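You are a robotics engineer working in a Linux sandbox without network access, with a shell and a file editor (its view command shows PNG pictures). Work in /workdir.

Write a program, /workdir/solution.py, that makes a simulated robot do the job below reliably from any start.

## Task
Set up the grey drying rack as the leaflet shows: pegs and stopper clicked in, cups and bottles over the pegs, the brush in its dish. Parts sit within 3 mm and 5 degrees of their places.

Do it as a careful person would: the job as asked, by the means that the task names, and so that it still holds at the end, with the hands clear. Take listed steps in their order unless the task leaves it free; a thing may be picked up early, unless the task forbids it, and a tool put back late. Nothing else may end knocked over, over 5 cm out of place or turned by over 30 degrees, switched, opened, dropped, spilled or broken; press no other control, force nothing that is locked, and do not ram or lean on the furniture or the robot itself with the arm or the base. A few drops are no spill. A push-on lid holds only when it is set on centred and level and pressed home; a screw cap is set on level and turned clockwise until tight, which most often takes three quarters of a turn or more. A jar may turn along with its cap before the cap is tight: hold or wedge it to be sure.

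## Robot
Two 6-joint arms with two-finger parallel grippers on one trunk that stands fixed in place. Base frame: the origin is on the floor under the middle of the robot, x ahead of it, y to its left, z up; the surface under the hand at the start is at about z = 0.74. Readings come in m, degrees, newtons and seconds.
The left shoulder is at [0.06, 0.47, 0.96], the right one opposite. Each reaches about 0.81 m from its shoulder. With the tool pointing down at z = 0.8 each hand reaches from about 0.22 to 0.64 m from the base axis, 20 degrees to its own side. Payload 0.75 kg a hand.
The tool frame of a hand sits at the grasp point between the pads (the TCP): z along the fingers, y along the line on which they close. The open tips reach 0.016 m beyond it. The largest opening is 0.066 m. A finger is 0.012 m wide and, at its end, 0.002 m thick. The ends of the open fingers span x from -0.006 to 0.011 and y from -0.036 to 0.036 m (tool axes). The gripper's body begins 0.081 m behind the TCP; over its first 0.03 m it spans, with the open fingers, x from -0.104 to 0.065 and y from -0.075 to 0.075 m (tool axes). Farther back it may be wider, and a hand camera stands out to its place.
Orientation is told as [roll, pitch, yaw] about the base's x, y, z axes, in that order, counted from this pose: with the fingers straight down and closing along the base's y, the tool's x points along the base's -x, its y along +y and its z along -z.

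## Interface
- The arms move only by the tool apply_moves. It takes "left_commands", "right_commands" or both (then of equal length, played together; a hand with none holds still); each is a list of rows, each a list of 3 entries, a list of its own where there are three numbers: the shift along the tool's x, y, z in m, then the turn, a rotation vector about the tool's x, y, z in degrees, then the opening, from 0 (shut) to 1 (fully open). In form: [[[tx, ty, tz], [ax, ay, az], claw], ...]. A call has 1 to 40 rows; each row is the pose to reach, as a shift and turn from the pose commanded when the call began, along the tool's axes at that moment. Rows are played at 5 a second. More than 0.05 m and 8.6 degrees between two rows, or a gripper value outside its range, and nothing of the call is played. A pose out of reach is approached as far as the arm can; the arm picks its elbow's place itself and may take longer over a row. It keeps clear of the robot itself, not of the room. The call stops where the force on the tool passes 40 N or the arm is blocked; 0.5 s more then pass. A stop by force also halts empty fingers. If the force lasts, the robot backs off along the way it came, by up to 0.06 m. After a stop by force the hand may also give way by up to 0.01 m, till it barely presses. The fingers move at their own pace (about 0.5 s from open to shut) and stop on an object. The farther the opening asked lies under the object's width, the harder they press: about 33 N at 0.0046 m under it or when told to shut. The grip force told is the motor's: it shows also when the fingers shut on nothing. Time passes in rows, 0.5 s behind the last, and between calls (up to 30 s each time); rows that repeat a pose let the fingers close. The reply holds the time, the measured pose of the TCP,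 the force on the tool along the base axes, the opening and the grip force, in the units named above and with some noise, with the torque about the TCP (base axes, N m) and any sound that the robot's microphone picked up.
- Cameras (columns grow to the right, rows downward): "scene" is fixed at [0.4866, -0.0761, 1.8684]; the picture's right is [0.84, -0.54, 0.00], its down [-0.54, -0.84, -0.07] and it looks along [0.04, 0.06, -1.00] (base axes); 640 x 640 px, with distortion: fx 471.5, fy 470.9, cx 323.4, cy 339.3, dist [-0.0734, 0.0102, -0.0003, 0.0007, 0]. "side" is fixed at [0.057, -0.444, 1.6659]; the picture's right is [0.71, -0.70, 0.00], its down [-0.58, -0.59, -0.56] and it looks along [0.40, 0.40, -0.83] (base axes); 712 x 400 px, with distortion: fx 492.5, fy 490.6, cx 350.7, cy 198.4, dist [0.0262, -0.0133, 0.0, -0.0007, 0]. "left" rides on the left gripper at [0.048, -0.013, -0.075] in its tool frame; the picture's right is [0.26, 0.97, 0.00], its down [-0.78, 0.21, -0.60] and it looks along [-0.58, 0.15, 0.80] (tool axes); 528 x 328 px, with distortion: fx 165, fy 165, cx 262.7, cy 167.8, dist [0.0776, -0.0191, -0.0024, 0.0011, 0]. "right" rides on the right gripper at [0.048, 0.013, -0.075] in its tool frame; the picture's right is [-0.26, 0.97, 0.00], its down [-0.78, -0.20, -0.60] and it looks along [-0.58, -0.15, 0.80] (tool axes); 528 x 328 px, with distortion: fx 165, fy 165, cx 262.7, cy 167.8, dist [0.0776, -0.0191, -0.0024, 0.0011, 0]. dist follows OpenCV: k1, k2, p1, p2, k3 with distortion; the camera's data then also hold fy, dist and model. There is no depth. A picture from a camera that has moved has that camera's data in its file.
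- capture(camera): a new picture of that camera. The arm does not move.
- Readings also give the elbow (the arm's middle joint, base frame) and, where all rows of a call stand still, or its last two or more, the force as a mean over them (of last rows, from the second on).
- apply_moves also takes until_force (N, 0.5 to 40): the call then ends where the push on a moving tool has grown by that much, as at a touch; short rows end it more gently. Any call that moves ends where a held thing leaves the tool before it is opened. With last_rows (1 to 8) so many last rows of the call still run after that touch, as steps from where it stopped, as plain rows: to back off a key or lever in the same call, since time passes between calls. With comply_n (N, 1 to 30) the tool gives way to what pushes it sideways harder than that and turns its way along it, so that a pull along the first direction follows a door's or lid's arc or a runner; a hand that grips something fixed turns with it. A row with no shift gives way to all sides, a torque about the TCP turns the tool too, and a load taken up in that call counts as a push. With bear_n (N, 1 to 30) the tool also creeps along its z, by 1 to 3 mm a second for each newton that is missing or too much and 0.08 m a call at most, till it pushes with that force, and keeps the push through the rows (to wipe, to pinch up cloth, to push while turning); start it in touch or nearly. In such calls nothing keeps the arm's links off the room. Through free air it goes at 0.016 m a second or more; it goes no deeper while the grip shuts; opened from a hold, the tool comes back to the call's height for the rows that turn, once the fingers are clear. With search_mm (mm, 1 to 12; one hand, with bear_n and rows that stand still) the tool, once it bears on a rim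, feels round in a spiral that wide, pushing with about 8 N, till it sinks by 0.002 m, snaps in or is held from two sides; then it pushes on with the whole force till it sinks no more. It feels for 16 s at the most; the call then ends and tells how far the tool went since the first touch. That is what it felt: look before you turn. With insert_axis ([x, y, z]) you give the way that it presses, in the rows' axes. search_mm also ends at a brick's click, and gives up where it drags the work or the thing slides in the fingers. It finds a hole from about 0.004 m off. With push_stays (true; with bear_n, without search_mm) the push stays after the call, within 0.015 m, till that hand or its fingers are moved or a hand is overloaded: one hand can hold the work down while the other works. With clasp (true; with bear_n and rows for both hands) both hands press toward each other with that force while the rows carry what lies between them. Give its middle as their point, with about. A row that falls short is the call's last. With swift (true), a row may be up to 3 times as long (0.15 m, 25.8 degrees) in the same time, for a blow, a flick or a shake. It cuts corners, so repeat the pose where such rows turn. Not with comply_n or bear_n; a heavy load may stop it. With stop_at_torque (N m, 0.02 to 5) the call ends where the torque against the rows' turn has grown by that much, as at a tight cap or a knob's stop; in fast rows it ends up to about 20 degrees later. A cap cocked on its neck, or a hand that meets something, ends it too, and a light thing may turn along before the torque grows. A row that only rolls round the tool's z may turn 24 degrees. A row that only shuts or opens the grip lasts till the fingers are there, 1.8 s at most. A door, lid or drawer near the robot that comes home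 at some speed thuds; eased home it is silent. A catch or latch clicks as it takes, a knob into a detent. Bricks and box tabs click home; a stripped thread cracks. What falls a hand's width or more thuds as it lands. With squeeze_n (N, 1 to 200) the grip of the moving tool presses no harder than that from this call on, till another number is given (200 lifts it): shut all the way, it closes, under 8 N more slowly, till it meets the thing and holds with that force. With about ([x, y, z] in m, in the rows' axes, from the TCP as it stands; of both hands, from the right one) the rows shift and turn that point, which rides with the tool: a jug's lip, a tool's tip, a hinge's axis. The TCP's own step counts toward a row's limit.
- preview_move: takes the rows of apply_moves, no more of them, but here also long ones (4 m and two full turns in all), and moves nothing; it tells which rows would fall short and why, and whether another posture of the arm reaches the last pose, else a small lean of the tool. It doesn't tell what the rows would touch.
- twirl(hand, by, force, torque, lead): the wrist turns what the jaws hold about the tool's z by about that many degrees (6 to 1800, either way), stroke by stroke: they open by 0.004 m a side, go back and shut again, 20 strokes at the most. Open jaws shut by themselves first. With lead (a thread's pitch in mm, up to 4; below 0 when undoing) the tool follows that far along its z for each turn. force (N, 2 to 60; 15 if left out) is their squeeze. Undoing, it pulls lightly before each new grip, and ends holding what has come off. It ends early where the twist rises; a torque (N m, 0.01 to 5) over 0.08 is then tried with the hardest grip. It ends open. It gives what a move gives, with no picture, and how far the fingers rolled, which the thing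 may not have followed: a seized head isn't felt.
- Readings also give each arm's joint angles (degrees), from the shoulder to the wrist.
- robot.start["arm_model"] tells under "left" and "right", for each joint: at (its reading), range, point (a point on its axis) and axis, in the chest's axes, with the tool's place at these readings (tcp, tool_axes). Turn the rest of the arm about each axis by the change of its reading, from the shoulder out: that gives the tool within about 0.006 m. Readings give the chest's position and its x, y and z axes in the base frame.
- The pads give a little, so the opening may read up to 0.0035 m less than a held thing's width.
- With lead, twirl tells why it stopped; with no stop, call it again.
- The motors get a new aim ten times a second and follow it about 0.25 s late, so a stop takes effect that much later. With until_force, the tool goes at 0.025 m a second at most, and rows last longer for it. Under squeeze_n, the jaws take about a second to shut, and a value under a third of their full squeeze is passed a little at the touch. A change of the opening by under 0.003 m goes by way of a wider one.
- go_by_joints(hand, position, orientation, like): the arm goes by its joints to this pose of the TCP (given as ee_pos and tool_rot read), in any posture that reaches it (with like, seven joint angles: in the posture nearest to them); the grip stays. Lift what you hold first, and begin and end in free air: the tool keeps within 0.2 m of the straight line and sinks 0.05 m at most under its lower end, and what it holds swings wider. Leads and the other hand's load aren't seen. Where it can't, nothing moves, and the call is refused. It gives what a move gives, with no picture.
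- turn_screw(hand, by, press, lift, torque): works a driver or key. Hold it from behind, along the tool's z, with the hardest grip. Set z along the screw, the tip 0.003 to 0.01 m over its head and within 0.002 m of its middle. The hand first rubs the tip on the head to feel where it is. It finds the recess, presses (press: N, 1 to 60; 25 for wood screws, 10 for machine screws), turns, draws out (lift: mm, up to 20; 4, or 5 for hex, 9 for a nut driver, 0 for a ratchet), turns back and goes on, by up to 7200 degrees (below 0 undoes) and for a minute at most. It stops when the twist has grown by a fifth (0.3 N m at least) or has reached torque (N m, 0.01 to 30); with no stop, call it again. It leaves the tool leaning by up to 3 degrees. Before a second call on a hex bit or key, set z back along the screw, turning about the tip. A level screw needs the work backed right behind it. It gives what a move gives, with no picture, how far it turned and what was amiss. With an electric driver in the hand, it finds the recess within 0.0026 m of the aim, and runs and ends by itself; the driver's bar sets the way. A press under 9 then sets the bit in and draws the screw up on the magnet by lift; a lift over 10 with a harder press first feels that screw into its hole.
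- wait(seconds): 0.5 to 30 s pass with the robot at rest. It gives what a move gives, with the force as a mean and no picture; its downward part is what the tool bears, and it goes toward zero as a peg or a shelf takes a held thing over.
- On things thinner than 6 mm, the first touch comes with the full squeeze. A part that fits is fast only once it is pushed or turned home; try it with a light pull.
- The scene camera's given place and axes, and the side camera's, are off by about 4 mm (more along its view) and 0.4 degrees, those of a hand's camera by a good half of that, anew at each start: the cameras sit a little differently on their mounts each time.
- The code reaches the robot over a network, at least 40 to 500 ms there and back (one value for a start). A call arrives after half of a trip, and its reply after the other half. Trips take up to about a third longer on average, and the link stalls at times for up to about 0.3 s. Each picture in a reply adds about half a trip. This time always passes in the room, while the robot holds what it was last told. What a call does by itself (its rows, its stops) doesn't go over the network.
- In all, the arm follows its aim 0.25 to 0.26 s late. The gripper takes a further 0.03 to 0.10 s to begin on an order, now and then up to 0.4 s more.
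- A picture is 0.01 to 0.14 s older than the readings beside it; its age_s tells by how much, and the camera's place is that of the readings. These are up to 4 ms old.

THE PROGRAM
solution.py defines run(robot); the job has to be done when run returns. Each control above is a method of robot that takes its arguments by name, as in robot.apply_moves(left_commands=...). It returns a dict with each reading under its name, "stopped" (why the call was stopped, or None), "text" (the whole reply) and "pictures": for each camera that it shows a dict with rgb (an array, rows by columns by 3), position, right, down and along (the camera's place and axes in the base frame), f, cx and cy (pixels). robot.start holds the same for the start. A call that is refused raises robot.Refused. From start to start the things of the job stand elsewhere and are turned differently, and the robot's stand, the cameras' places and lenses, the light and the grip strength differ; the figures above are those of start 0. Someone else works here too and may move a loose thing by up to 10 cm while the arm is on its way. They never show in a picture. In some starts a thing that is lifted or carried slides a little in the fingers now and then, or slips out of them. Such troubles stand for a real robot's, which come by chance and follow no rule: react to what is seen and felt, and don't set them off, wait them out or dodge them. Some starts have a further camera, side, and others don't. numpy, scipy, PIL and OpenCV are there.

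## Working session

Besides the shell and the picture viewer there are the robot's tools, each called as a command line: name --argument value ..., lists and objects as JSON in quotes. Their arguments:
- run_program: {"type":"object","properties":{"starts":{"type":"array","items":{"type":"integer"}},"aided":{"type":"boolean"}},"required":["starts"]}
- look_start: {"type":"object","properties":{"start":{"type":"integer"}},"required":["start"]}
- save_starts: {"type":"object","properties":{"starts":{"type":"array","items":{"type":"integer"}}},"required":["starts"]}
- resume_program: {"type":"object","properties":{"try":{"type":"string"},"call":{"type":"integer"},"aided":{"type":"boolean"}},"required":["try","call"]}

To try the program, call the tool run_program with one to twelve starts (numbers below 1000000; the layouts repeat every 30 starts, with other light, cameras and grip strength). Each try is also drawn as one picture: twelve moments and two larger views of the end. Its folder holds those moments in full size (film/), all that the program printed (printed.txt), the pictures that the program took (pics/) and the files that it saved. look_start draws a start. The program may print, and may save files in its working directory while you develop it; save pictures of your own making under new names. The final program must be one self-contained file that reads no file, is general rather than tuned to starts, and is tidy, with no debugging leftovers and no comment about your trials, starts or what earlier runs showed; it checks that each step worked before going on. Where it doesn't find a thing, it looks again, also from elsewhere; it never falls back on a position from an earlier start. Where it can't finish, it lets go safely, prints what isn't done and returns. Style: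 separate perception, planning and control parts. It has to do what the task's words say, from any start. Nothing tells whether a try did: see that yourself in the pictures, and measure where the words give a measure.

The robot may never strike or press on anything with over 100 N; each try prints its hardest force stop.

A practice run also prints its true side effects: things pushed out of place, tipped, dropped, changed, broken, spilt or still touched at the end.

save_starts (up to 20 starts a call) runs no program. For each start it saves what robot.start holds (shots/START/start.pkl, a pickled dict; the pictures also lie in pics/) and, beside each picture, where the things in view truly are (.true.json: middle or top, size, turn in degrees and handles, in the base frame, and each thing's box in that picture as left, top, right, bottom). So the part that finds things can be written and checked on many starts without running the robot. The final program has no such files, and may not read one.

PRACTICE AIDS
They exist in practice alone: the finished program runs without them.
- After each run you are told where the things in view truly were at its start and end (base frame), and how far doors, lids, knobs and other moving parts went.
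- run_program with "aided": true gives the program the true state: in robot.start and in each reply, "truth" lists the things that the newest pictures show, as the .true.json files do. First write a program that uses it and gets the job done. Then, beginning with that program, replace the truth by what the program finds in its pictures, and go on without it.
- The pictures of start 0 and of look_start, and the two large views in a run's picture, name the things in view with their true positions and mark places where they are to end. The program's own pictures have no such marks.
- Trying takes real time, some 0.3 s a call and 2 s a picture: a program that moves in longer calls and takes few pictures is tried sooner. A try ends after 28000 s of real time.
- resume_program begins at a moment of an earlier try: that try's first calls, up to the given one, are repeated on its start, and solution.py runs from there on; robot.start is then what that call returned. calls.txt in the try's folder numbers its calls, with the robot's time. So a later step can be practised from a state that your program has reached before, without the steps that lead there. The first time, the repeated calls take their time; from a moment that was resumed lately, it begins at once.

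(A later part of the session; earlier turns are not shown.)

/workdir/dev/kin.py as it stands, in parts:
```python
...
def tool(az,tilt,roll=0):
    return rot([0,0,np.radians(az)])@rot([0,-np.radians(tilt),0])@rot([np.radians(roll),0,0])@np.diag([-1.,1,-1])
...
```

View /workdir/tmp/a.jpg

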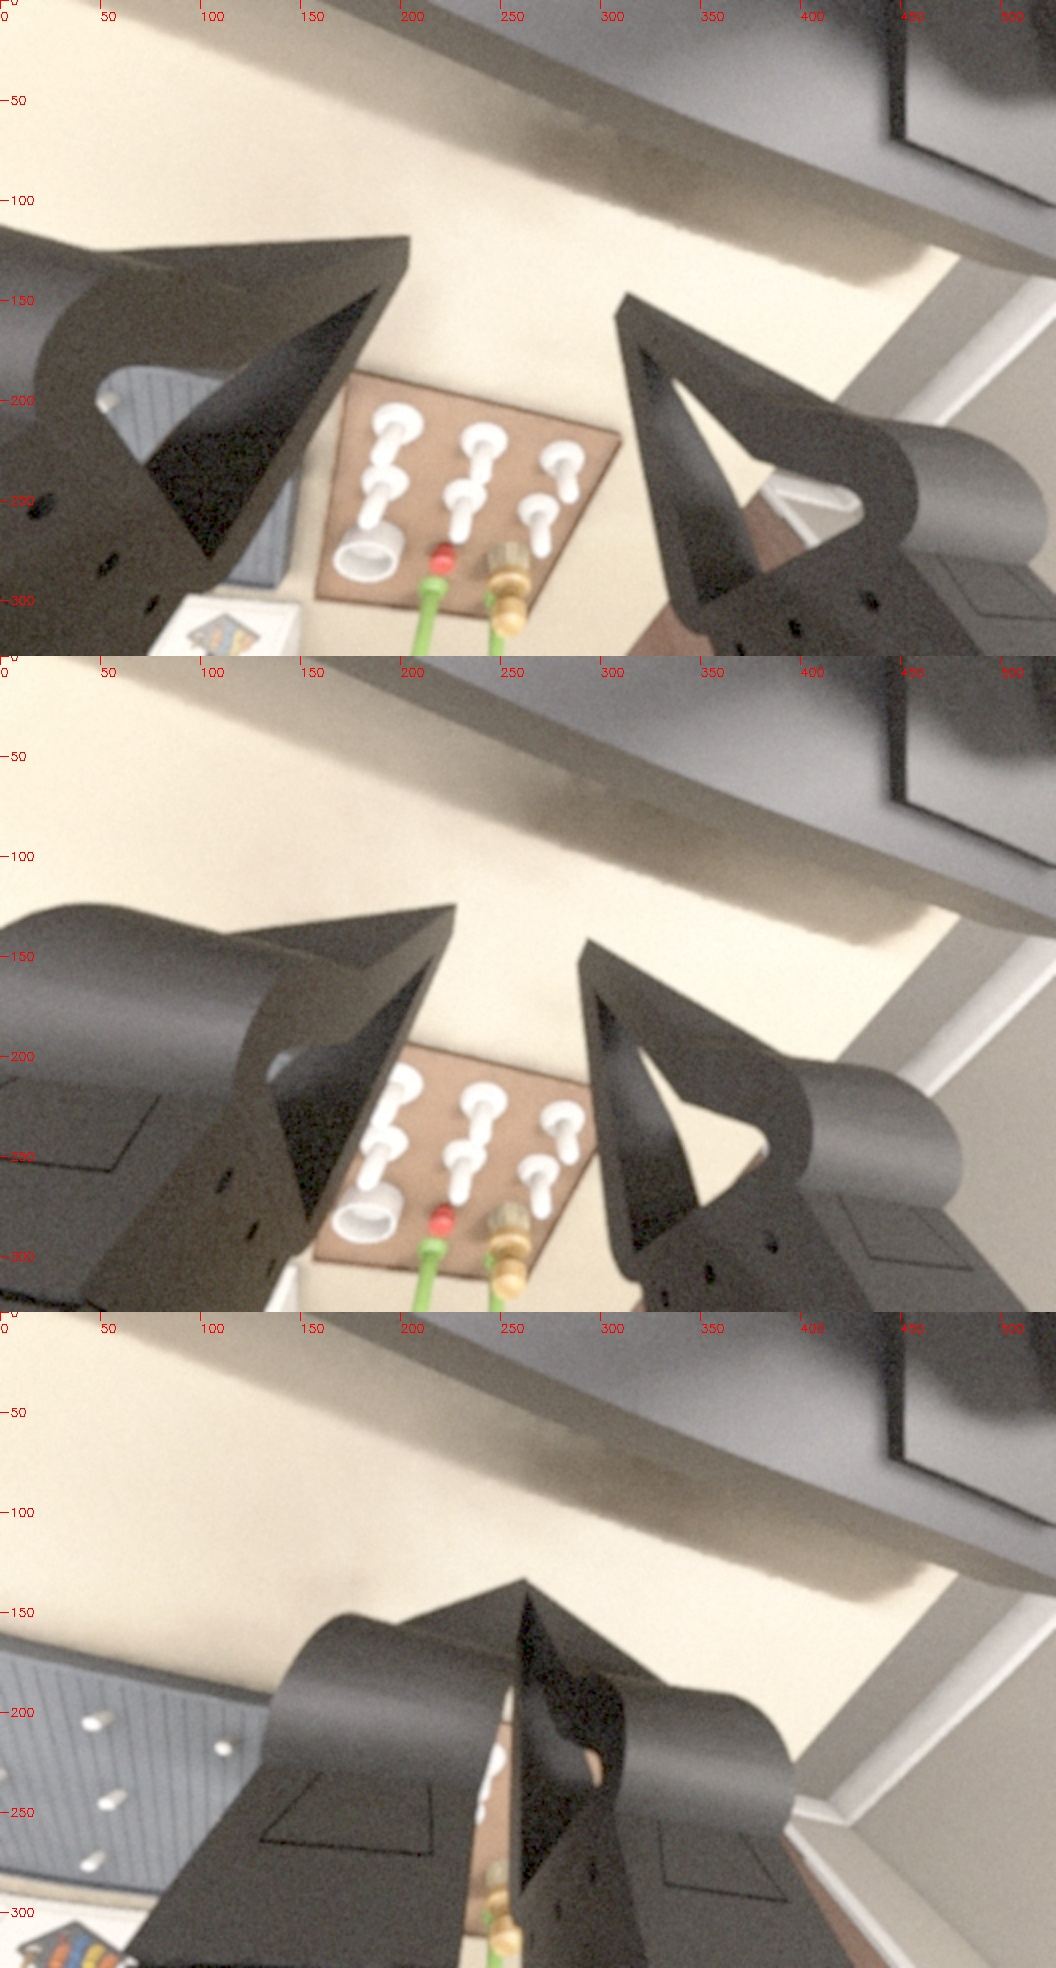

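```bash
cd /workdir; mkdir -p src; cat > src/10_geometry.py <<'E'
# ----------------------------------------------------------------------------
# Geometry
# ----------------------------------------------------------------------------

UP = np.array([0.0, 0.0, 1.0])
TOOL_DOWN = np.diag([-1.0, 1.0, -1.0])


def unit(v):
    v = np.asarray(v, float)
    return v / np.maximum(np.linalg.norm(v, axis=-1, keepdims=True), 1e-12)


def rot(vector):
    """Rotation matrix of a rotation vector (radians)."""
    return cv2.Rodrigues(np.asarray(vector, float))[0]


def rotvec(matrix):
    return Rotation.from_matrix(matrix).as_rotvec()


def rot_z(degrees):
    return rot([0.0, 0.0, np.radians(degrees)])


def rot_between(a, b):
    """The smallest rotation that turns unit vector a into unit vector b."""
    axis = np.cross(a, b)
    size = np.linalg.norm(axis)
    if size < 1e-9:
        return np.eye(3) if a @ b > 0 else rot(np.pi * unit(np.cross(a, [0.6, 0.7, 0.4])))
    return rot(axis / size * np.arctan2(size, a @ b))


def angle_between(a, b):
    return float(np.degrees(np.arccos(np.clip(unit(a) @ unit(b), -1.0, 1.0))))


def heading(v):
    return float(np.degrees(np.arctan2(v[1], v[0])))


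def wrap(degrees):
    return (degrees + 180.0) % 360.0 - 180.0


class Pose:
    """A rigid frame: origin p, and axes in the columns of R."""

    def __init__(self, p=(0.0, 0.0, 0.0), R=None):
        self.p = np.array(p, float)
        self.R = np.eye(3) if R is None else np.array(R, float)

    def __matmul__(self, other):
        return Pose(self.p + self.R @ other.p, self.R @ other.R)

    def inverse(self):
        return Pose(-self.R.T @ self.p, self.R.T)

    def apply(self, points):
        return np.asarray(points, float) @ self.R.T + self.p

    def shifted(self, shift):
        return Pose(self.p + shift, self.R)

    def raised(self, height):
        return Pose(self.p + height * UP, self.R)

    def nudged(self, step):
        """Shifted by step[:3], and turned about its own origin by step[3:]."""
        return Pose(self.p + step[:3], rot(step[3:]) @ self.R)

    def step_to(self, other):
        return np.r_[other.p - self.p, rotvec(other.R @ self.R.T)]

    @property
    def axis(self):
        return self.R[:, 2]

    @property
    def lean(self):
        return angle_between(self.axis, UP)

    @property
    def yaw(self):
        return heading(self.R[:, 0])


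def tool_axes(azimuth, tilt):
    """Tool pointing down, then leaning out by tilt towards azimuth; its jaws close level."""
    return rot_z(azimuth) @ rot([0.0, -np.radians(tilt), 0.0]) @ TOOL_DOWN


def axes_of_reading(angles):
    return Rotation.from_euler("xyz", angles, degrees=True).as_matrix() @ TOOL_DOWN


def reading_of_axes(R):
    return Rotation.from_matrix(R @ TOOL_DOWN).as_euler("xyz", degrees=True)


class Chain:
    """Forward and inverse kinematics of one arm, from the model that the robot reports."""

    MOVING = [0, 1, 3, 4, 5, 6]

    def __init__(self, start, side):
        model = start["arm_model"][side]
        chest = Pose(start["chest position"], np.array(start["chest axes"]).T)
        self.rest = np.radians(model["at"])[self.MOVING]
        self.limits = np.radians(model["range"])[self.MOVING]
        self.points = chest.apply(model["point"])[self.MOVING]
        self.axes = unit(np.array(model["axis"])[self.MOVING] @ chest.R.T)
        axes = Rotation.from_matrix(np.array(model["tool_axes"]).T).as_matrix()
        self.tool = chest @ Pose(model["tcp"], axes)
        self.shoulder = self.points[1]
        self.hand_length = np.linalg.norm(self.tool.p - self.points[4])

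    def forward(self, q):
        """The tool's pose and its Jacobian."""
        R, t = np.eye(3), np.zeros(3)
        axes, points = [], []
        for axis, point, turn in zip(self.axes, self.points, q - self.rest):
            axes.append(R @ axis)
            points.append(R @ point + t)
            r = rot(axis * turn)
            t = t + R @ (point - r @ point)
            R = R @ r
        pose = Pose(t, R) @ self.tool
        axes = np.array(axes)
        return pose, np.vstack([np.cross(axes, pose.p - np.array(points)).T, axes.T])

    def inverse(self, goal, seed):
        """Joint angles near seed that reach goal, or come as close as they can."""
        q = np.array(seed, float)
        for _ in range(40):
            pose, J = self.forward(q)
            error = pose.step_to(goal)
            if np.abs(error).max() < 1e-6:
                break
            step = np.linalg.solve(J.T @ J + 1e-6 * np.eye(6), J.T @ error)
            q += step * min(1.0, 0.3 / max(np.abs(step).max(), 1e-9))
        return q

    def stretch(self, pose):
        """Distance from the shoulder to the wrist."""
        return np.linalg.norm(pose.p - self.hand_length * pose.axis - self.shoulder)
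E
cat > src/20_vision.py <<'E'
# ----------------------------------------------------------------------------
# Perception: pictures, outlines and model fitting
# ----------------------------------------------------------------------------

class View:
    """A picture together with its lens and the camera's pose (x right, y down, z along)."""

    def __init__(self, picture, pose=None, gains=(1.0, 1.0, 1.0)):
        self.rgb = np.asarray(picture["rgb"], np.float32) * np.asarray(gains, np.float32)
        self.height, self.width = self.rgb.shape[:2]
        self.focal = np.array([picture["f"], picture.get("fy", picture["f"])], float)
        self.centre = np.array([picture["cx"], picture["cy"]], float)
        self.dist = np.array(picture.get("dist", np.zeros(5)), float)
        self.pose = pose or stated_pose(picture)
        self.blind = np.zeros((self.height, self.width), np.uint8)

    def project(self, points, pose=None):
        pose = pose or self.pose
        local = (np.asarray(points, float) - pose.p) @ pose.R
        xy = local[..., :2] / np.maximum(local[..., 2:], 1e-3)
        radius = np.maximum(np.linalg.norm(xy, axis=-1, keepdims=True), 1e-9)
        x, y = np.moveaxis(xy * np.minimum(1.0, 1.9 / radius), -1, 0)   # the lens model holds up to here
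        k1, k2, p1, p2, k3 = self.dist
        r2 = x * x + y * y
        gain = 1 + r2 * (k1 + r2 * (k2 + r2 * k3))
        bent = np.stack([x * gain + 2 * p1 * x * y + p2 * (r2 + 2 * x * x),
                         y * gain + 2 * p2 * x * y + p1 * (r2 + 2 * y * y)], -1)
        return bent * np.clip(radius / 1.9, 1.0, 8.0) * self.focal + self.centre

    def rays(self, pixels):
        K = np.array([[self.focal[0], 0, self.centre[0]], [0, self.focal[1], self.centre[1]], [0, 0, 1]])
        flat = cv2.undistortPointsIter(np.asarray(pixels, float).reshape(-1, 1, 2), K, self.dist,
                                       None, None, (3, 30, 1e-8)).reshape(-1, 2)
        return unit(np.c_[flat, np.ones(len(flat))] @ self.pose.R.T)

    def on_plane(self, pixels, z):
        rays = self.rays(pixels)
        return self.pose.p + rays * ((z - self.pose.p[2]) / rays[:, 2:])

    def depth(self, points):
        return (np.asarray(points, float) - self.pose.p) @ self.pose.axis

    def inside(self, pixels, margin=2):
        return np.all((pixels >= margin) & (pixels <= [self.width - 1 - margin, self.height - 1 - margin]), -1)

    def lookup(self, image, pixels):
        index = np.clip(np.rint(pixels).astype(int), 0, [self.width - 1, self.height - 1])
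        return image[index[..., 1], index[..., 0]]

    def sample(self, pixels):
        """Colours at a two-dimensional array of pixels."""
        pixels = pixels.astype(np.float32)
        return cv2.remap(self.rgb, pixels[..., 0], pixels[..., 1], cv2.INTER_LINEAR,
                         borderMode=cv2.BORDER_REPLICATE)

    def fill(self, image, points, value):
        """Paint the convex hull of some points into an image."""
        if self.depth(points).max() > 0.005:
            hull = cv2.convexHull(np.rint(self.project(points) * 16).astype(np.int32))
            cv2.fillConvexPoly(image, hull, value, shift=4)


def stated_pose(picture):
    axes = np.array([picture["right"], picture["down"], picture["along"]], float).T
    return Pose(picture["position"], Rotation.from_matrix(axes).as_matrix())


def circle(radius, z, count=24):
    angle = np.linspace(0, 2 * np.pi, count, endpoint=False)
    return np.c_[radius * np.cos(angle), radius * np.sin(angle), np.full(count, z)]


def draw_solid(view, image, shape, pose, value):
    rings = [pose.apply(circle(r, z)) for r, z in shape.profile]
    for lower, upper in zip(rings, rings[1:]):
        view.fill(image, np.vstack([lower, upper]), value)


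def solid_outline(view, shape, pose, spacing=2.5):
    """Points of a turned solid that lie on its outline, and their outward normals, in its own frame."""
    eye = pose.inverse().apply(view.pose.p)
    away, facing = np.hypot(eye[0], eye[1]), np.arctan2(eye[1], eye[0])
    pitch = spacing * max(view.depth(pose.p + pose.axis * shape.height / 2), 0.05) / view.focal[0]
    profile = np.vstack([[0, shape.profile[0, 1]], shape.profile, [0, shape.profile[-1, 1]]])
    along = np.diff(profile, axis=0)
    faces = unit(np.c_[along[:, 1], -along[:, 0]])
    points, normals = [], []
    for (r, z), below, above in zip(profile[1:-1], faces, faces[1:]):
        if below[0] * above[1] - below[1] * above[0] <= 0:
            continue
        angle = np.linspace(0, 2 * np.pi, max(12, int(2 * np.pi * r / pitch)), endpoint=False)
        seen = [face[0] * (away * np.cos(angle) - r) + face[1] * (eye[2] - z) for face in (below, above)]
        edge = seen[0] * seen[1] < 0
        normal = unit(np.outer(np.abs(seen[1][edge]), below) + np.outer(np.abs(seen[0][edge]), above))
        points.append(np.c_[np.full(edge.sum(), r), angle[edge], np.full(edge.sum(), z)])
        normals.append(normal)
    for (r, z), step, face in zip(profile, along, faces):
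        if abs(face[0]) < 1e-6 or away < 1e-6:
            continue
        cosine = (r - face[1] * (eye[2] - z) / face[0]) / away
        if abs(cosine) < 1:
            count = max(1, int(np.hypot(*step) / pitch))
            share = (np.arange(count) + 0.5) / count
            for angle in (np.arccos(cosine), -np.arccos(cosine)):
                points.append(np.c_[r + share * step[0], np.full(count, angle), z + share * step[1]])
                normals.append(np.tile(face, (count, 1)))
    (r, angle, z), normals = np.vstack(points).T, np.vstack(normals)
    c, s = np.cos(angle + facing), np.sin(angle + facing)
    return np.c_[r * c, r * s, z], np.c_[normals[:, 0] * c, normals[:, 0] * s, normals[:, 1]]


class Marks:
    """Model points (in a body's frame) where the picture should show an edge or a thin dark line."""

    def __init__(self, view, pose, points, normals, contrast, line=False, weight=1.0):
        self.points, self.contrast, self.line, self.weight = points, np.array(contrast, np.float32), line, weight
        world, outward = pose.apply(points), normals @ pose.R.T
        self.pixels = view.project(world)
        along = unit(np.cross(world - view.pose.p, outward))
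        tangent = unit(view.project(world + 1e-4 * along) - self.pixels)
        across = np.c_[-tangent[:, 1], tangent[:, 0]]
        sign = np.sign(np.sum(across * (view.project(world + 1e-4 * outward) - self.pixels), 1))
        self.across = across * sign[:, None]
        self.keep((view.depth(world) > 0.02) & view.inside(self.pixels, 3) & (view.lookup(view.blind, self.pixels) == 0))

    def keep(self, chosen):
        self.points, self.pixels, self.across = self.points[chosen], self.pixels[chosen], self.across[chosen]
        return self

    def __len__(self):
        return len(self.points)

    def response(self, view, reach):
        """How well each place across each mark looks like it, in half-pixel steps up to reach."""
        steps = np.arange(-2 * reach - 4, 2 * reach + 5) * 0.5
        line = self.pixels[:, None] + steps[None, :, None] * self.across[:, None]
        side = np.c_[-self.across[:, 1], self.across[:, 0]][:, None]
        tone = (view.sample(line - side) + view.sample(line) + view.sample(line + side)) @ self.contrast.T / 3
        if self.line:
            score = (tone[:, :-8] + tone[:, 8:]) / 2 - (tone[:, 3:-5] + tone[:, 4:-4] + tone[:, 5:-3]) / 3
            score -= 0.4 * np.abs(tone[:, :-8] - tone[:, 8:])
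        else:
            score = (tone[:, 2:-6] + tone[:, 3:-5] - tone[:, 5:-3] - tone[:, 6:-2]) / 2
        return score.max(2)

    def measure(self, view, reach):
        """Offset of the best match across each mark, and how far it can be trusted (0 to 1)."""
        score = self.response(view, reach)
        steps = (np.arange(score.shape[1]) - 2 * reach) * 0.5
        peak = np.zeros_like(score, bool)
        peak[:, 1:-1] = (score[:, 1:-1] >= score[:, :-2]) & (score[:, 1:-1] > score[:, 2:])
        rating = np.where(peak, np.sqrt(np.maximum(score, 0)) * np.exp(-0.5 * (steps / reach) ** 2), 0)
        best = np.clip(rating.argmax(1), 1, score.shape[1] - 2)
        row = np.arange(len(score))
        left, top, right = score[row, best - 1], score[row, best], score[row, best + 1]
        fine = 0.5 * (left - right) / np.minimum(left - 2 * top + right, -1e-6)
        floor = 1.5 if self.line else 4.0
        trust = np.clip(top / floor - 1, 0, 3) / 3 * (rating[row, best] > 0)
        return steps[best] + 0.5 * np.clip(fine, -1, 1), trust


def solid_marks(view, shape, pose, cover=None, seat=None):
    """Marks on the visible outline of a solid; seat is its pose within a larger body at pose."""
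    place = pose if seat is None else pose @ seat
    points, normals = solid_outline(view, shape, place)
    if seat is not None:
        points, normals = seat.apply(points), normals @ seat.R.T
    marks = Marks(view, pose, points, normals, shape.contrast)
    own = np.zeros_like(view.blind)
    draw_solid(view, own, shape, place, 1)
    marks.keep(view.lookup(own, marks.pixels + 1.8 * marks.across) == 0)
    if cover is not None:
        marks.keep(view.lookup(cover, marks.pixels) == 0)
    return marks


def cover_of(view, things, grow=2):
    """Mask of what the (shape, pose) pairs hide."""
    image = np.zeros_like(view.blind)
    for shape, pose in things:
        if view.depth(pose.p + pose.axis * shape.height / 2) > 0.02:
            draw_solid(view, image, shape, pose, 1)
    return cv2.dilate(image, np.ones((2 * grow + 1, 2 * grow + 1), np.uint8))


def best_shift(view, groups, reach):
    """The shift in the picture, up to reach pixels, that lays most marks on fitting edges."""
    grid = np.arange(-reach, reach + 1.0)
    shifts = np.stack(np.meshgrid(grid, grid), -1).reshape(-1, 2)
    shifts = shifts[np.hypot(*shifts.T) <= reach]
    total = np.zeros(len(shifts))
    for marks in groups:
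        if len(marks) and not marks.line:
            score = np.sqrt(np.clip(marks.response(view, reach), 0, 40))
            index = np.rint(2 * (marks.across @ shifts.T + reach)).astype(int)
            total += marks.weight * np.take_along_axis(score, index, 1).sum(0)
    return shifts[np.argmax(total * (1 - 0.1 * np.sum(shifts ** 2, 1) / reach ** 2))]


class Fit:
    """A fitted pose, with the share of its marks that the picture confirms and its information matrix."""

    def __init__(self, pose, support=0.0, count=0, information=None):
        self.pose, self.support, self.count = pose, support, count
        self.information = np.zeros((6, 6)) if information is None else information

    def good(self, support=0.5, count=12):
        return self.support >= support and self.count >= count


def fit_pose(view, marks_at, prior, spread, search=0, reaches=(4, 3, 2, 2), begin=None):
    """Move a body from its prior pose until its marks lie on the picture's edges.

    marks_at(pose) lists its marks, spread holds the prior's six standard deviations, and
    search is how many pixels far to look for it first."""
    pose = begin or prior
    stiffness = np.diag(1.0 / np.asarray(spread, float) ** 2)

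    def jacobian(world):
        here = view.project(world)
        moves = [np.tile(e, (len(world), 1)) for e in np.eye(3)] + [np.cross(e, world - pose.p) for e in np.eye(3)]
        return here, np.stack([(view.project(world + 1e-5 * m) - here) / 1e-5 for m in moves], -1)

    if search:
        groups = [m for m in marks_at(pose) if len(m)]
        if not groups:
            return Fit(pose)
        shift = best_shift(view, groups, search)
        J = jacobian(pose.apply(np.vstack([m.points for m in groups])))[1].mean(0)
        pose = pose.nudged(np.linalg.solve(25 * J.T @ J + stiffness, 25 * J.T @ shift))
    for reach in reaches:
        groups = [m for m in marks_at(pose) if len(m)]
        if sum(map(len, groups)) < 6:
            return Fit(pose)
        offset, trust = (np.concatenate(x) for x in zip(*[m.measure(view, reach) for m in groups]))
        points, across = np.vstack([m.points for m in groups]), np.vstack([m.across for m in groups])
        found = np.vstack([m.pixels for m in groups]) + offset[:, None] * across
        weight = trust * np.concatenate([np.full(len(m), m.weight) for m in groups])
        for scale in (reach / 2, reach / 3, reach / 4):
            here, J = jacobian(pose.apply(points))
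            miss = np.sum((found - here) * across, 1)
            J = np.einsum("ni,nij->nj", across, J)
            w = weight / (1 + (miss / scale) ** 2) ** 2 / EDGE_NOISE ** 2
            information = J.T @ (w[:, None] * J)
            pose = pose.nudged(np.linalg.solve(information + stiffness,
                                               J.T @ (w * miss) + stiffness @ pose.step_to(prior)))
    hits = (np.abs(miss) < 1.0) & (trust > 0.15)
    return Fit(pose, float(hits.mean()), int(hits.sum()), information)
E
cat > dev/lib0.py <<'E'
import numpy as np, cv2, pickle, json, glob
from scipy.spatial.transform import Rotation
from scipy.optimize import least_squares
np.set_printoptions(precision=2,suppress=True,linewidth=200)
EDGE_NOISE=1.0
for f in ('10_geometry','20_vision'): exec(open(f'/workdir/src/{f}.py').read())
def start(s): return pickle.load(open(f'/workdir/shots/{s}/start.pkl','rb'))
def truth(s):
    th={}
    for f in glob.glob(f'/workdir/shots/{s}/pics/*.true.json'):
        for t in json.load(open(f))['things']: th[(t['name'],tuple(t['centre']))]=t
    return list(th.values())
E
cat > tmp/fing.py <<'E'
exec(open('dev/lib0.py').read())
# camera in tool frame
for s in (0,1,2,8):
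  st=start(s)
  for h in('left','right'):
    T=Pose(st[h+'_ee_pos'],axes_of_reading(st[h+'_tool_rot'])); M=T.inverse()@stated_pose(st['pictures'][h]); print(s,h,M.p*1000,M.R.T.round(3).ravel().tolist(),st['pictures'][h]['f'],st['pictures'][h]['cx'],st['pictures'][h]['dist'])
log=pickle.load(open('runs/006_start8/log.pkl','rb')); st=start(8);h='left'
T=Pose(st[h+'_ee_pos'],axes_of_reading(st[h+'_tool_rot'])); M=T.inverse()@stated_pose(st['pictures'][h])
v=View(log[1][2],M)
def tri(obs):
    A=np.zeros((3,3));b=np.zeros(3)
    for gap,sg,uv in obs:
        d=v.rays([uv])[0]; o=M.p-np.array([0,sg*gap/2,0]); d=d*[1,sg,1]; o=o*[1,sg,1]
        W=np.eye(3)-np.outer(d,d);A+=W;b+=W@o
    return np.linalg.solve(A,b)*1000
print('near tip',tri([(.066,-1,(204.5,118)),(.04,-1,(228,124)),(.066,1,(313.5,146)),(.04,1,(294,141))]))
print('far tip',tri([(.066,-1,(204.5,133)),(.04,-1,(226.5,138)),(.066,1,(307.5,158)),(.04,1,(289,153))]))
print('inner base near',tri([(.066,-1,(104,279)),(.04,-1,(155,283)),(.066,1,(349,303)),(.04,1,(317,298)),(0,1,(261,288))]))
print('inner base far',tri([(.066,-1,(108,292)),(.04,-1,(153,296)),(.066,1,(336,305)),(.04,1,(307,302))]))
print('bump outer',tri([(.066,1,(458,250)),(.04,1,(406,241)),(0,1,(312,225))]))
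print('bump outer far',tri([(.066,1,(523,258)),(.04,1,(481,252)),(0,1,(398,238))]))
print('bump tip',tri([(.066,1,(435,208)),(.04,1,(388,199)),(0,1,(295,176))]))
print('knee',tri([(.066,-1,(125,145)),(.04,-1,(182,157))]))
E
python3 tmp/fing.py
```

```text
0 left [ 46.68 -13.2  -75.85] [0.255, 0.967, -0.002, -0.776, 0.204, -0.596, -0.576, 0.153, 0.803] 165.0 262.7 [ 0.08 -0.02 -0.    0.    0.  ]
0 right [ 47.43  12.78 -74.45] [-0.257, 0.966, 0.0, -0.776, -0.206, -0.596, -0.576, -0.153, 0.803] 165.0 262.7 [ 0.08 -0.02 -0.    0.    0.  ]
1 left [ 48.64 -12.26 -75.83] [0.255, 0.967, -0.001, -0.777, 0.204, -0.596, -0.576, 0.152, 0.803] 165.0 262.7 [ 0.08 -0.02 -0.    0.    0.  ]
1 right [ 47.91  12.54 -74.36] [-0.257, 0.966, -0.0, -0.775, -0.206, -0.597, -0.577, -0.153, 0.802] 165.0 262.7 [ 0.08 -0.02 -0.    0.    0.  ]
2 left [ 48.04 -11.36 -75.93] [0.255, 0.967, 0.0, -0.776, 0.205, -0.596, -0.577, 0.152, 0.803] 165.0 262.7 [ 0.08 -0.02 -0.    0.    0.  ]
2 right [ 47.71  12.84 -74.17] [-0.257, 0.966, 0.0, -0.776, -0.206, -0.597, -0.577, -0.153, 0.802] 165.0 262.7 [ 0.08 -0.02 -0.    0.    0.  ]
8 left [ 47.51 -11.39 -75.95] [0.256, 0.967, -0.001, -0.775, 0.205, -0.597, -0.577, 0.154, 0.802] 165.0 262.7 [ 0.08 -0.02 -0.    0.    0.  ]
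8 right [ 47.81  12.57 -74.44] [-0.256, 0.967, -0.0, -0.775, -0.205, -0.597, -0.577, -0.152, 0.802] 165.0 262.7 [ 0.08 -0.02 -0.    0.    0.  ]
near tip [ 4.19  1.77 20.69]
far tip [-4.7   1.29 19.47]
inner base near [-20.48   7.53 -53.97]
inner base far [-35.42  11.09 -52.08]
bump outer [ 22.86   5.09 -56.55]
bump outer far [ 22.98  23.98 -55.97]
bump tip [ 28.33   0.5  -50.53]
knee [ 18.74   5.73 -38.79]
```

```bash
cd /workdir; cat > tmp/fing.py <<'E'
exec(open('dev/lib0.py').read())
# vertices (mm) for finger on the camera's side (A) and the other (B): knee, near tip, far tip, base
pics=[]
def mount(st,h): return Pose(st[h+'_ee_pos'],axes_of_reading(st[h+'_tool_rot'])).inverse()@stated_pose(st['pictures'][h])
for s in range(30):
    st=start(s)
    for k,h in enumerate(('left','right')):
        M=mount(st,h); pics.append((2*s+k,h,View(st['pictures'][h],M),st[h+'_finger_gap']))
        if s in(2,8):
            log=pickle.load(open(f'runs/006_start{s}/log.pkl','rb'))
            for n,c,p,rep in log:
                if n=='finger' and c==h and rep[h+'_finger_gap']>0.02: pics.append((2*s+k,h,View(p,M),rep[h+'_finger_gap']))
v=pics[0][2]
st=start(8); v=View(st['pictures']['left'],mount(st,'left'))
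def bp(uv,z,sg):
    X=v.on_plane([uv],z)[0]; return [X[0],sg*X[1]-0.033,X[2]]
V=np.array([[bp((70,124),-0.025,-1),bp((204.5,118),.016,-1),bp((204.5,133),.016,-1),bp((135,249),-.04,-1)],[bp((410,195),-0.025,1),bp((313.5,146),.016,1),bp((307.5,158),.016,1),bp((328,268),-.04,1)]])
print(V*1000)
def verts(V,h,gap):
    out=[]
    for k,sg in enumerate((-1,1)):
        sg=sg*(1 if h=='left' else -1); P=V[k].copy(); P[:,1]=sg*(P[:,1]+gap/2); out.append(P)
    return out
def marks(view,V,h,gap,pose):
    pts=[];nr=[];ids=[]
    for k,P in enumerate(verts(V,h,gap)):
        mid=P[[0,3]].mean(0)
        for e,(n,lo,hi) in enumerate(((14,0.25 if gap<0.06 and k==0 else 0.05,0.95),(3,.3,.7),(16,.08,.8))):
            t=np.linspace(lo,hi,n); X=P[e]+t[:,None]*(P[e+1]-P[e]); N=unit(np.cross(P[e+1]-P[e],P[e]-view.pose.p)); N=N*np.sign(N@(X.mean(0)-mid))
            pts.append(X);nr.append(np.tile(N,(n,1))); ids+= [(k,e,tt) for tt in t]
    m=Marks(view,pose,np.vstack(pts),np.vstack(nr),[[-.33,-.33,-.33]]); return m,np.array(ids)
off=np.zeros((60,3))
for it in range(3):
    obs=[]
    for i,h,view,gap in pics:
        f=fit_pose(view,lambda p:[marks(view,V,h,gap,p)[0]],Pose(off[i]),[.004]*3+[1e-5]*3,search=8 if it==0 else 0,reaches=(5,3,2))
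        m,ids=marks(view,V,h,gap,f.pose)
        if len(m)!=len(ids): continue
        o,t=m.measure(view,3); ok=t>0.8
        obs.append((i,h,view,gap,ids[ok],(m.pixels+o[:,None]*m.across)[ok],m.across[ok])); 
        if gap>0.06: off[i]=f.pose.p
    def res(x):
        W=x[:24].reshape(2,4,3)/1000; O=x[24:].reshape(60,3)/1000; out=[]
        for i,h,view,gap,ids,px,ac in obs:
            P=np.array(verts(W,h,gap)); k,e,t=ids[:,0].astype(int),ids[:,1].astype(int),ids[:,2:]
            out.append(np.sum((view.project(P[k,e]*(1-t)+P[k,e+1]*t+O[i])-px)*ac,1))
        return np.r_[np.concatenate(out),x[24:]/2.5*0.5,(x[:24]-V0)*0.1,(x[:24].reshape(2,4,3)[:,[0,3],2]-V0.reshape(2,4,3)[:,[0,3],2]).ravel()]
    if it==0: V0=V.ravel()*1000
    r=least_squares(res,np.r_[V.ravel(),off.ravel()]*1000,loss='cauchy',f_scale=0.5,max_nfev=12)
    V=r.x[:24].reshape(2,4,3)/1000; off=r.x[24:].reshape(60,3)/1000
    print(it,len(obs),np.median(np.abs(r.fun[:-208])),(V*1000).round(1).tolist()); print('left',off[::2].mean(0)*1000,off[::2].std(0)*1000,'right',off[1::2].mean(0)*1000,off[1::2].std(0)*1000)
print((off[[0,1,2,3,4,5,16,17]]*1000))
pickle.dump((V,off),open('tmp/fing.pkl','wb'))
E
time python3 tmp/fing.py
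```

```text
[[[ 11.69  29.68 -25.  ]
  [  6.53   1.17  16.  ]
  [ -2.66   0.78  16.  ]
  [-30.88  10.59 -40.  ]]

 [[ 12.71  28.39 -25.  ]
  [  5.92  -0.3   16.  ]
  [ -3.32  -0.16  16.  ]
  [-27.42   7.25 -40.  ]]]
0 76 0.15663899860092215 [[[12.6, 27.5, -26.3], [7.1, 1.4, 15.2], [-2.2, 0.9, 13.2], [-28.9, 8.8, -41.1]], [[12.9, 26.3, -26.0], [6.8, -0.7, 15.1], [-3.0, -1.0, 14.4], [-24.6, 5.6, -41.0]]]
left [1.36 0.95 0.84] [1.44 1.65 1.82] right [ 1.34 -1.01  1.92] [1.55 1.27 2.13]
1 76 0.12462334298623497 [[[17.0, 23.2, -30.2], [8.7, 0.3, 16.1], [-1.6, 0.2, 15.8], [-21.7, 5.7, -40.1]], [[18.6, 25.0, -36.9], [8.6, -0.3, 15.5], [-2.1, 0.3, 16.7], [-21.8, 5.5, -40.0]]]
left [ 0.02 -0.04 -0.67] [1.58 1.66 2.28] right [ 0.01 -0.06  0.53] [1.57 1.35 2.38]
2 76 0.12585296110396355 [[[17.1, 23.3, -30.8], [8.6, 0.4, 16.3], [-1.8, 0.2, 16.0], [-22.3, 6.0, -40.0]], [[20.7, 28.1, -46.2], [8.6, -0.3, 15.5], [-2.2, 0.3, 16.8], [-21.8, 5.4, -40.0]]]
left [ 0.03 -0.04 -0.81] [1.54 1.68 2.37] right [0.36 0.03 1.01] [2.44 1.59 2.58]
[[-1.5  -0.07 -2.55]
 [ 2.39  1.36  0.5 ]
 [ 0.82  1.76 -0.86]
 [ 2.28  1.33 -0.81]
 [-0.01 -0.06 -1.24]
 [ 2.02  0.27 -0.04]
 [-1.62 -0.94  0.26]
 [ 0.81 -1.05 -1.84]]
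real	0m33.852s
user	0m38.911s
sys	0m0.432s
```

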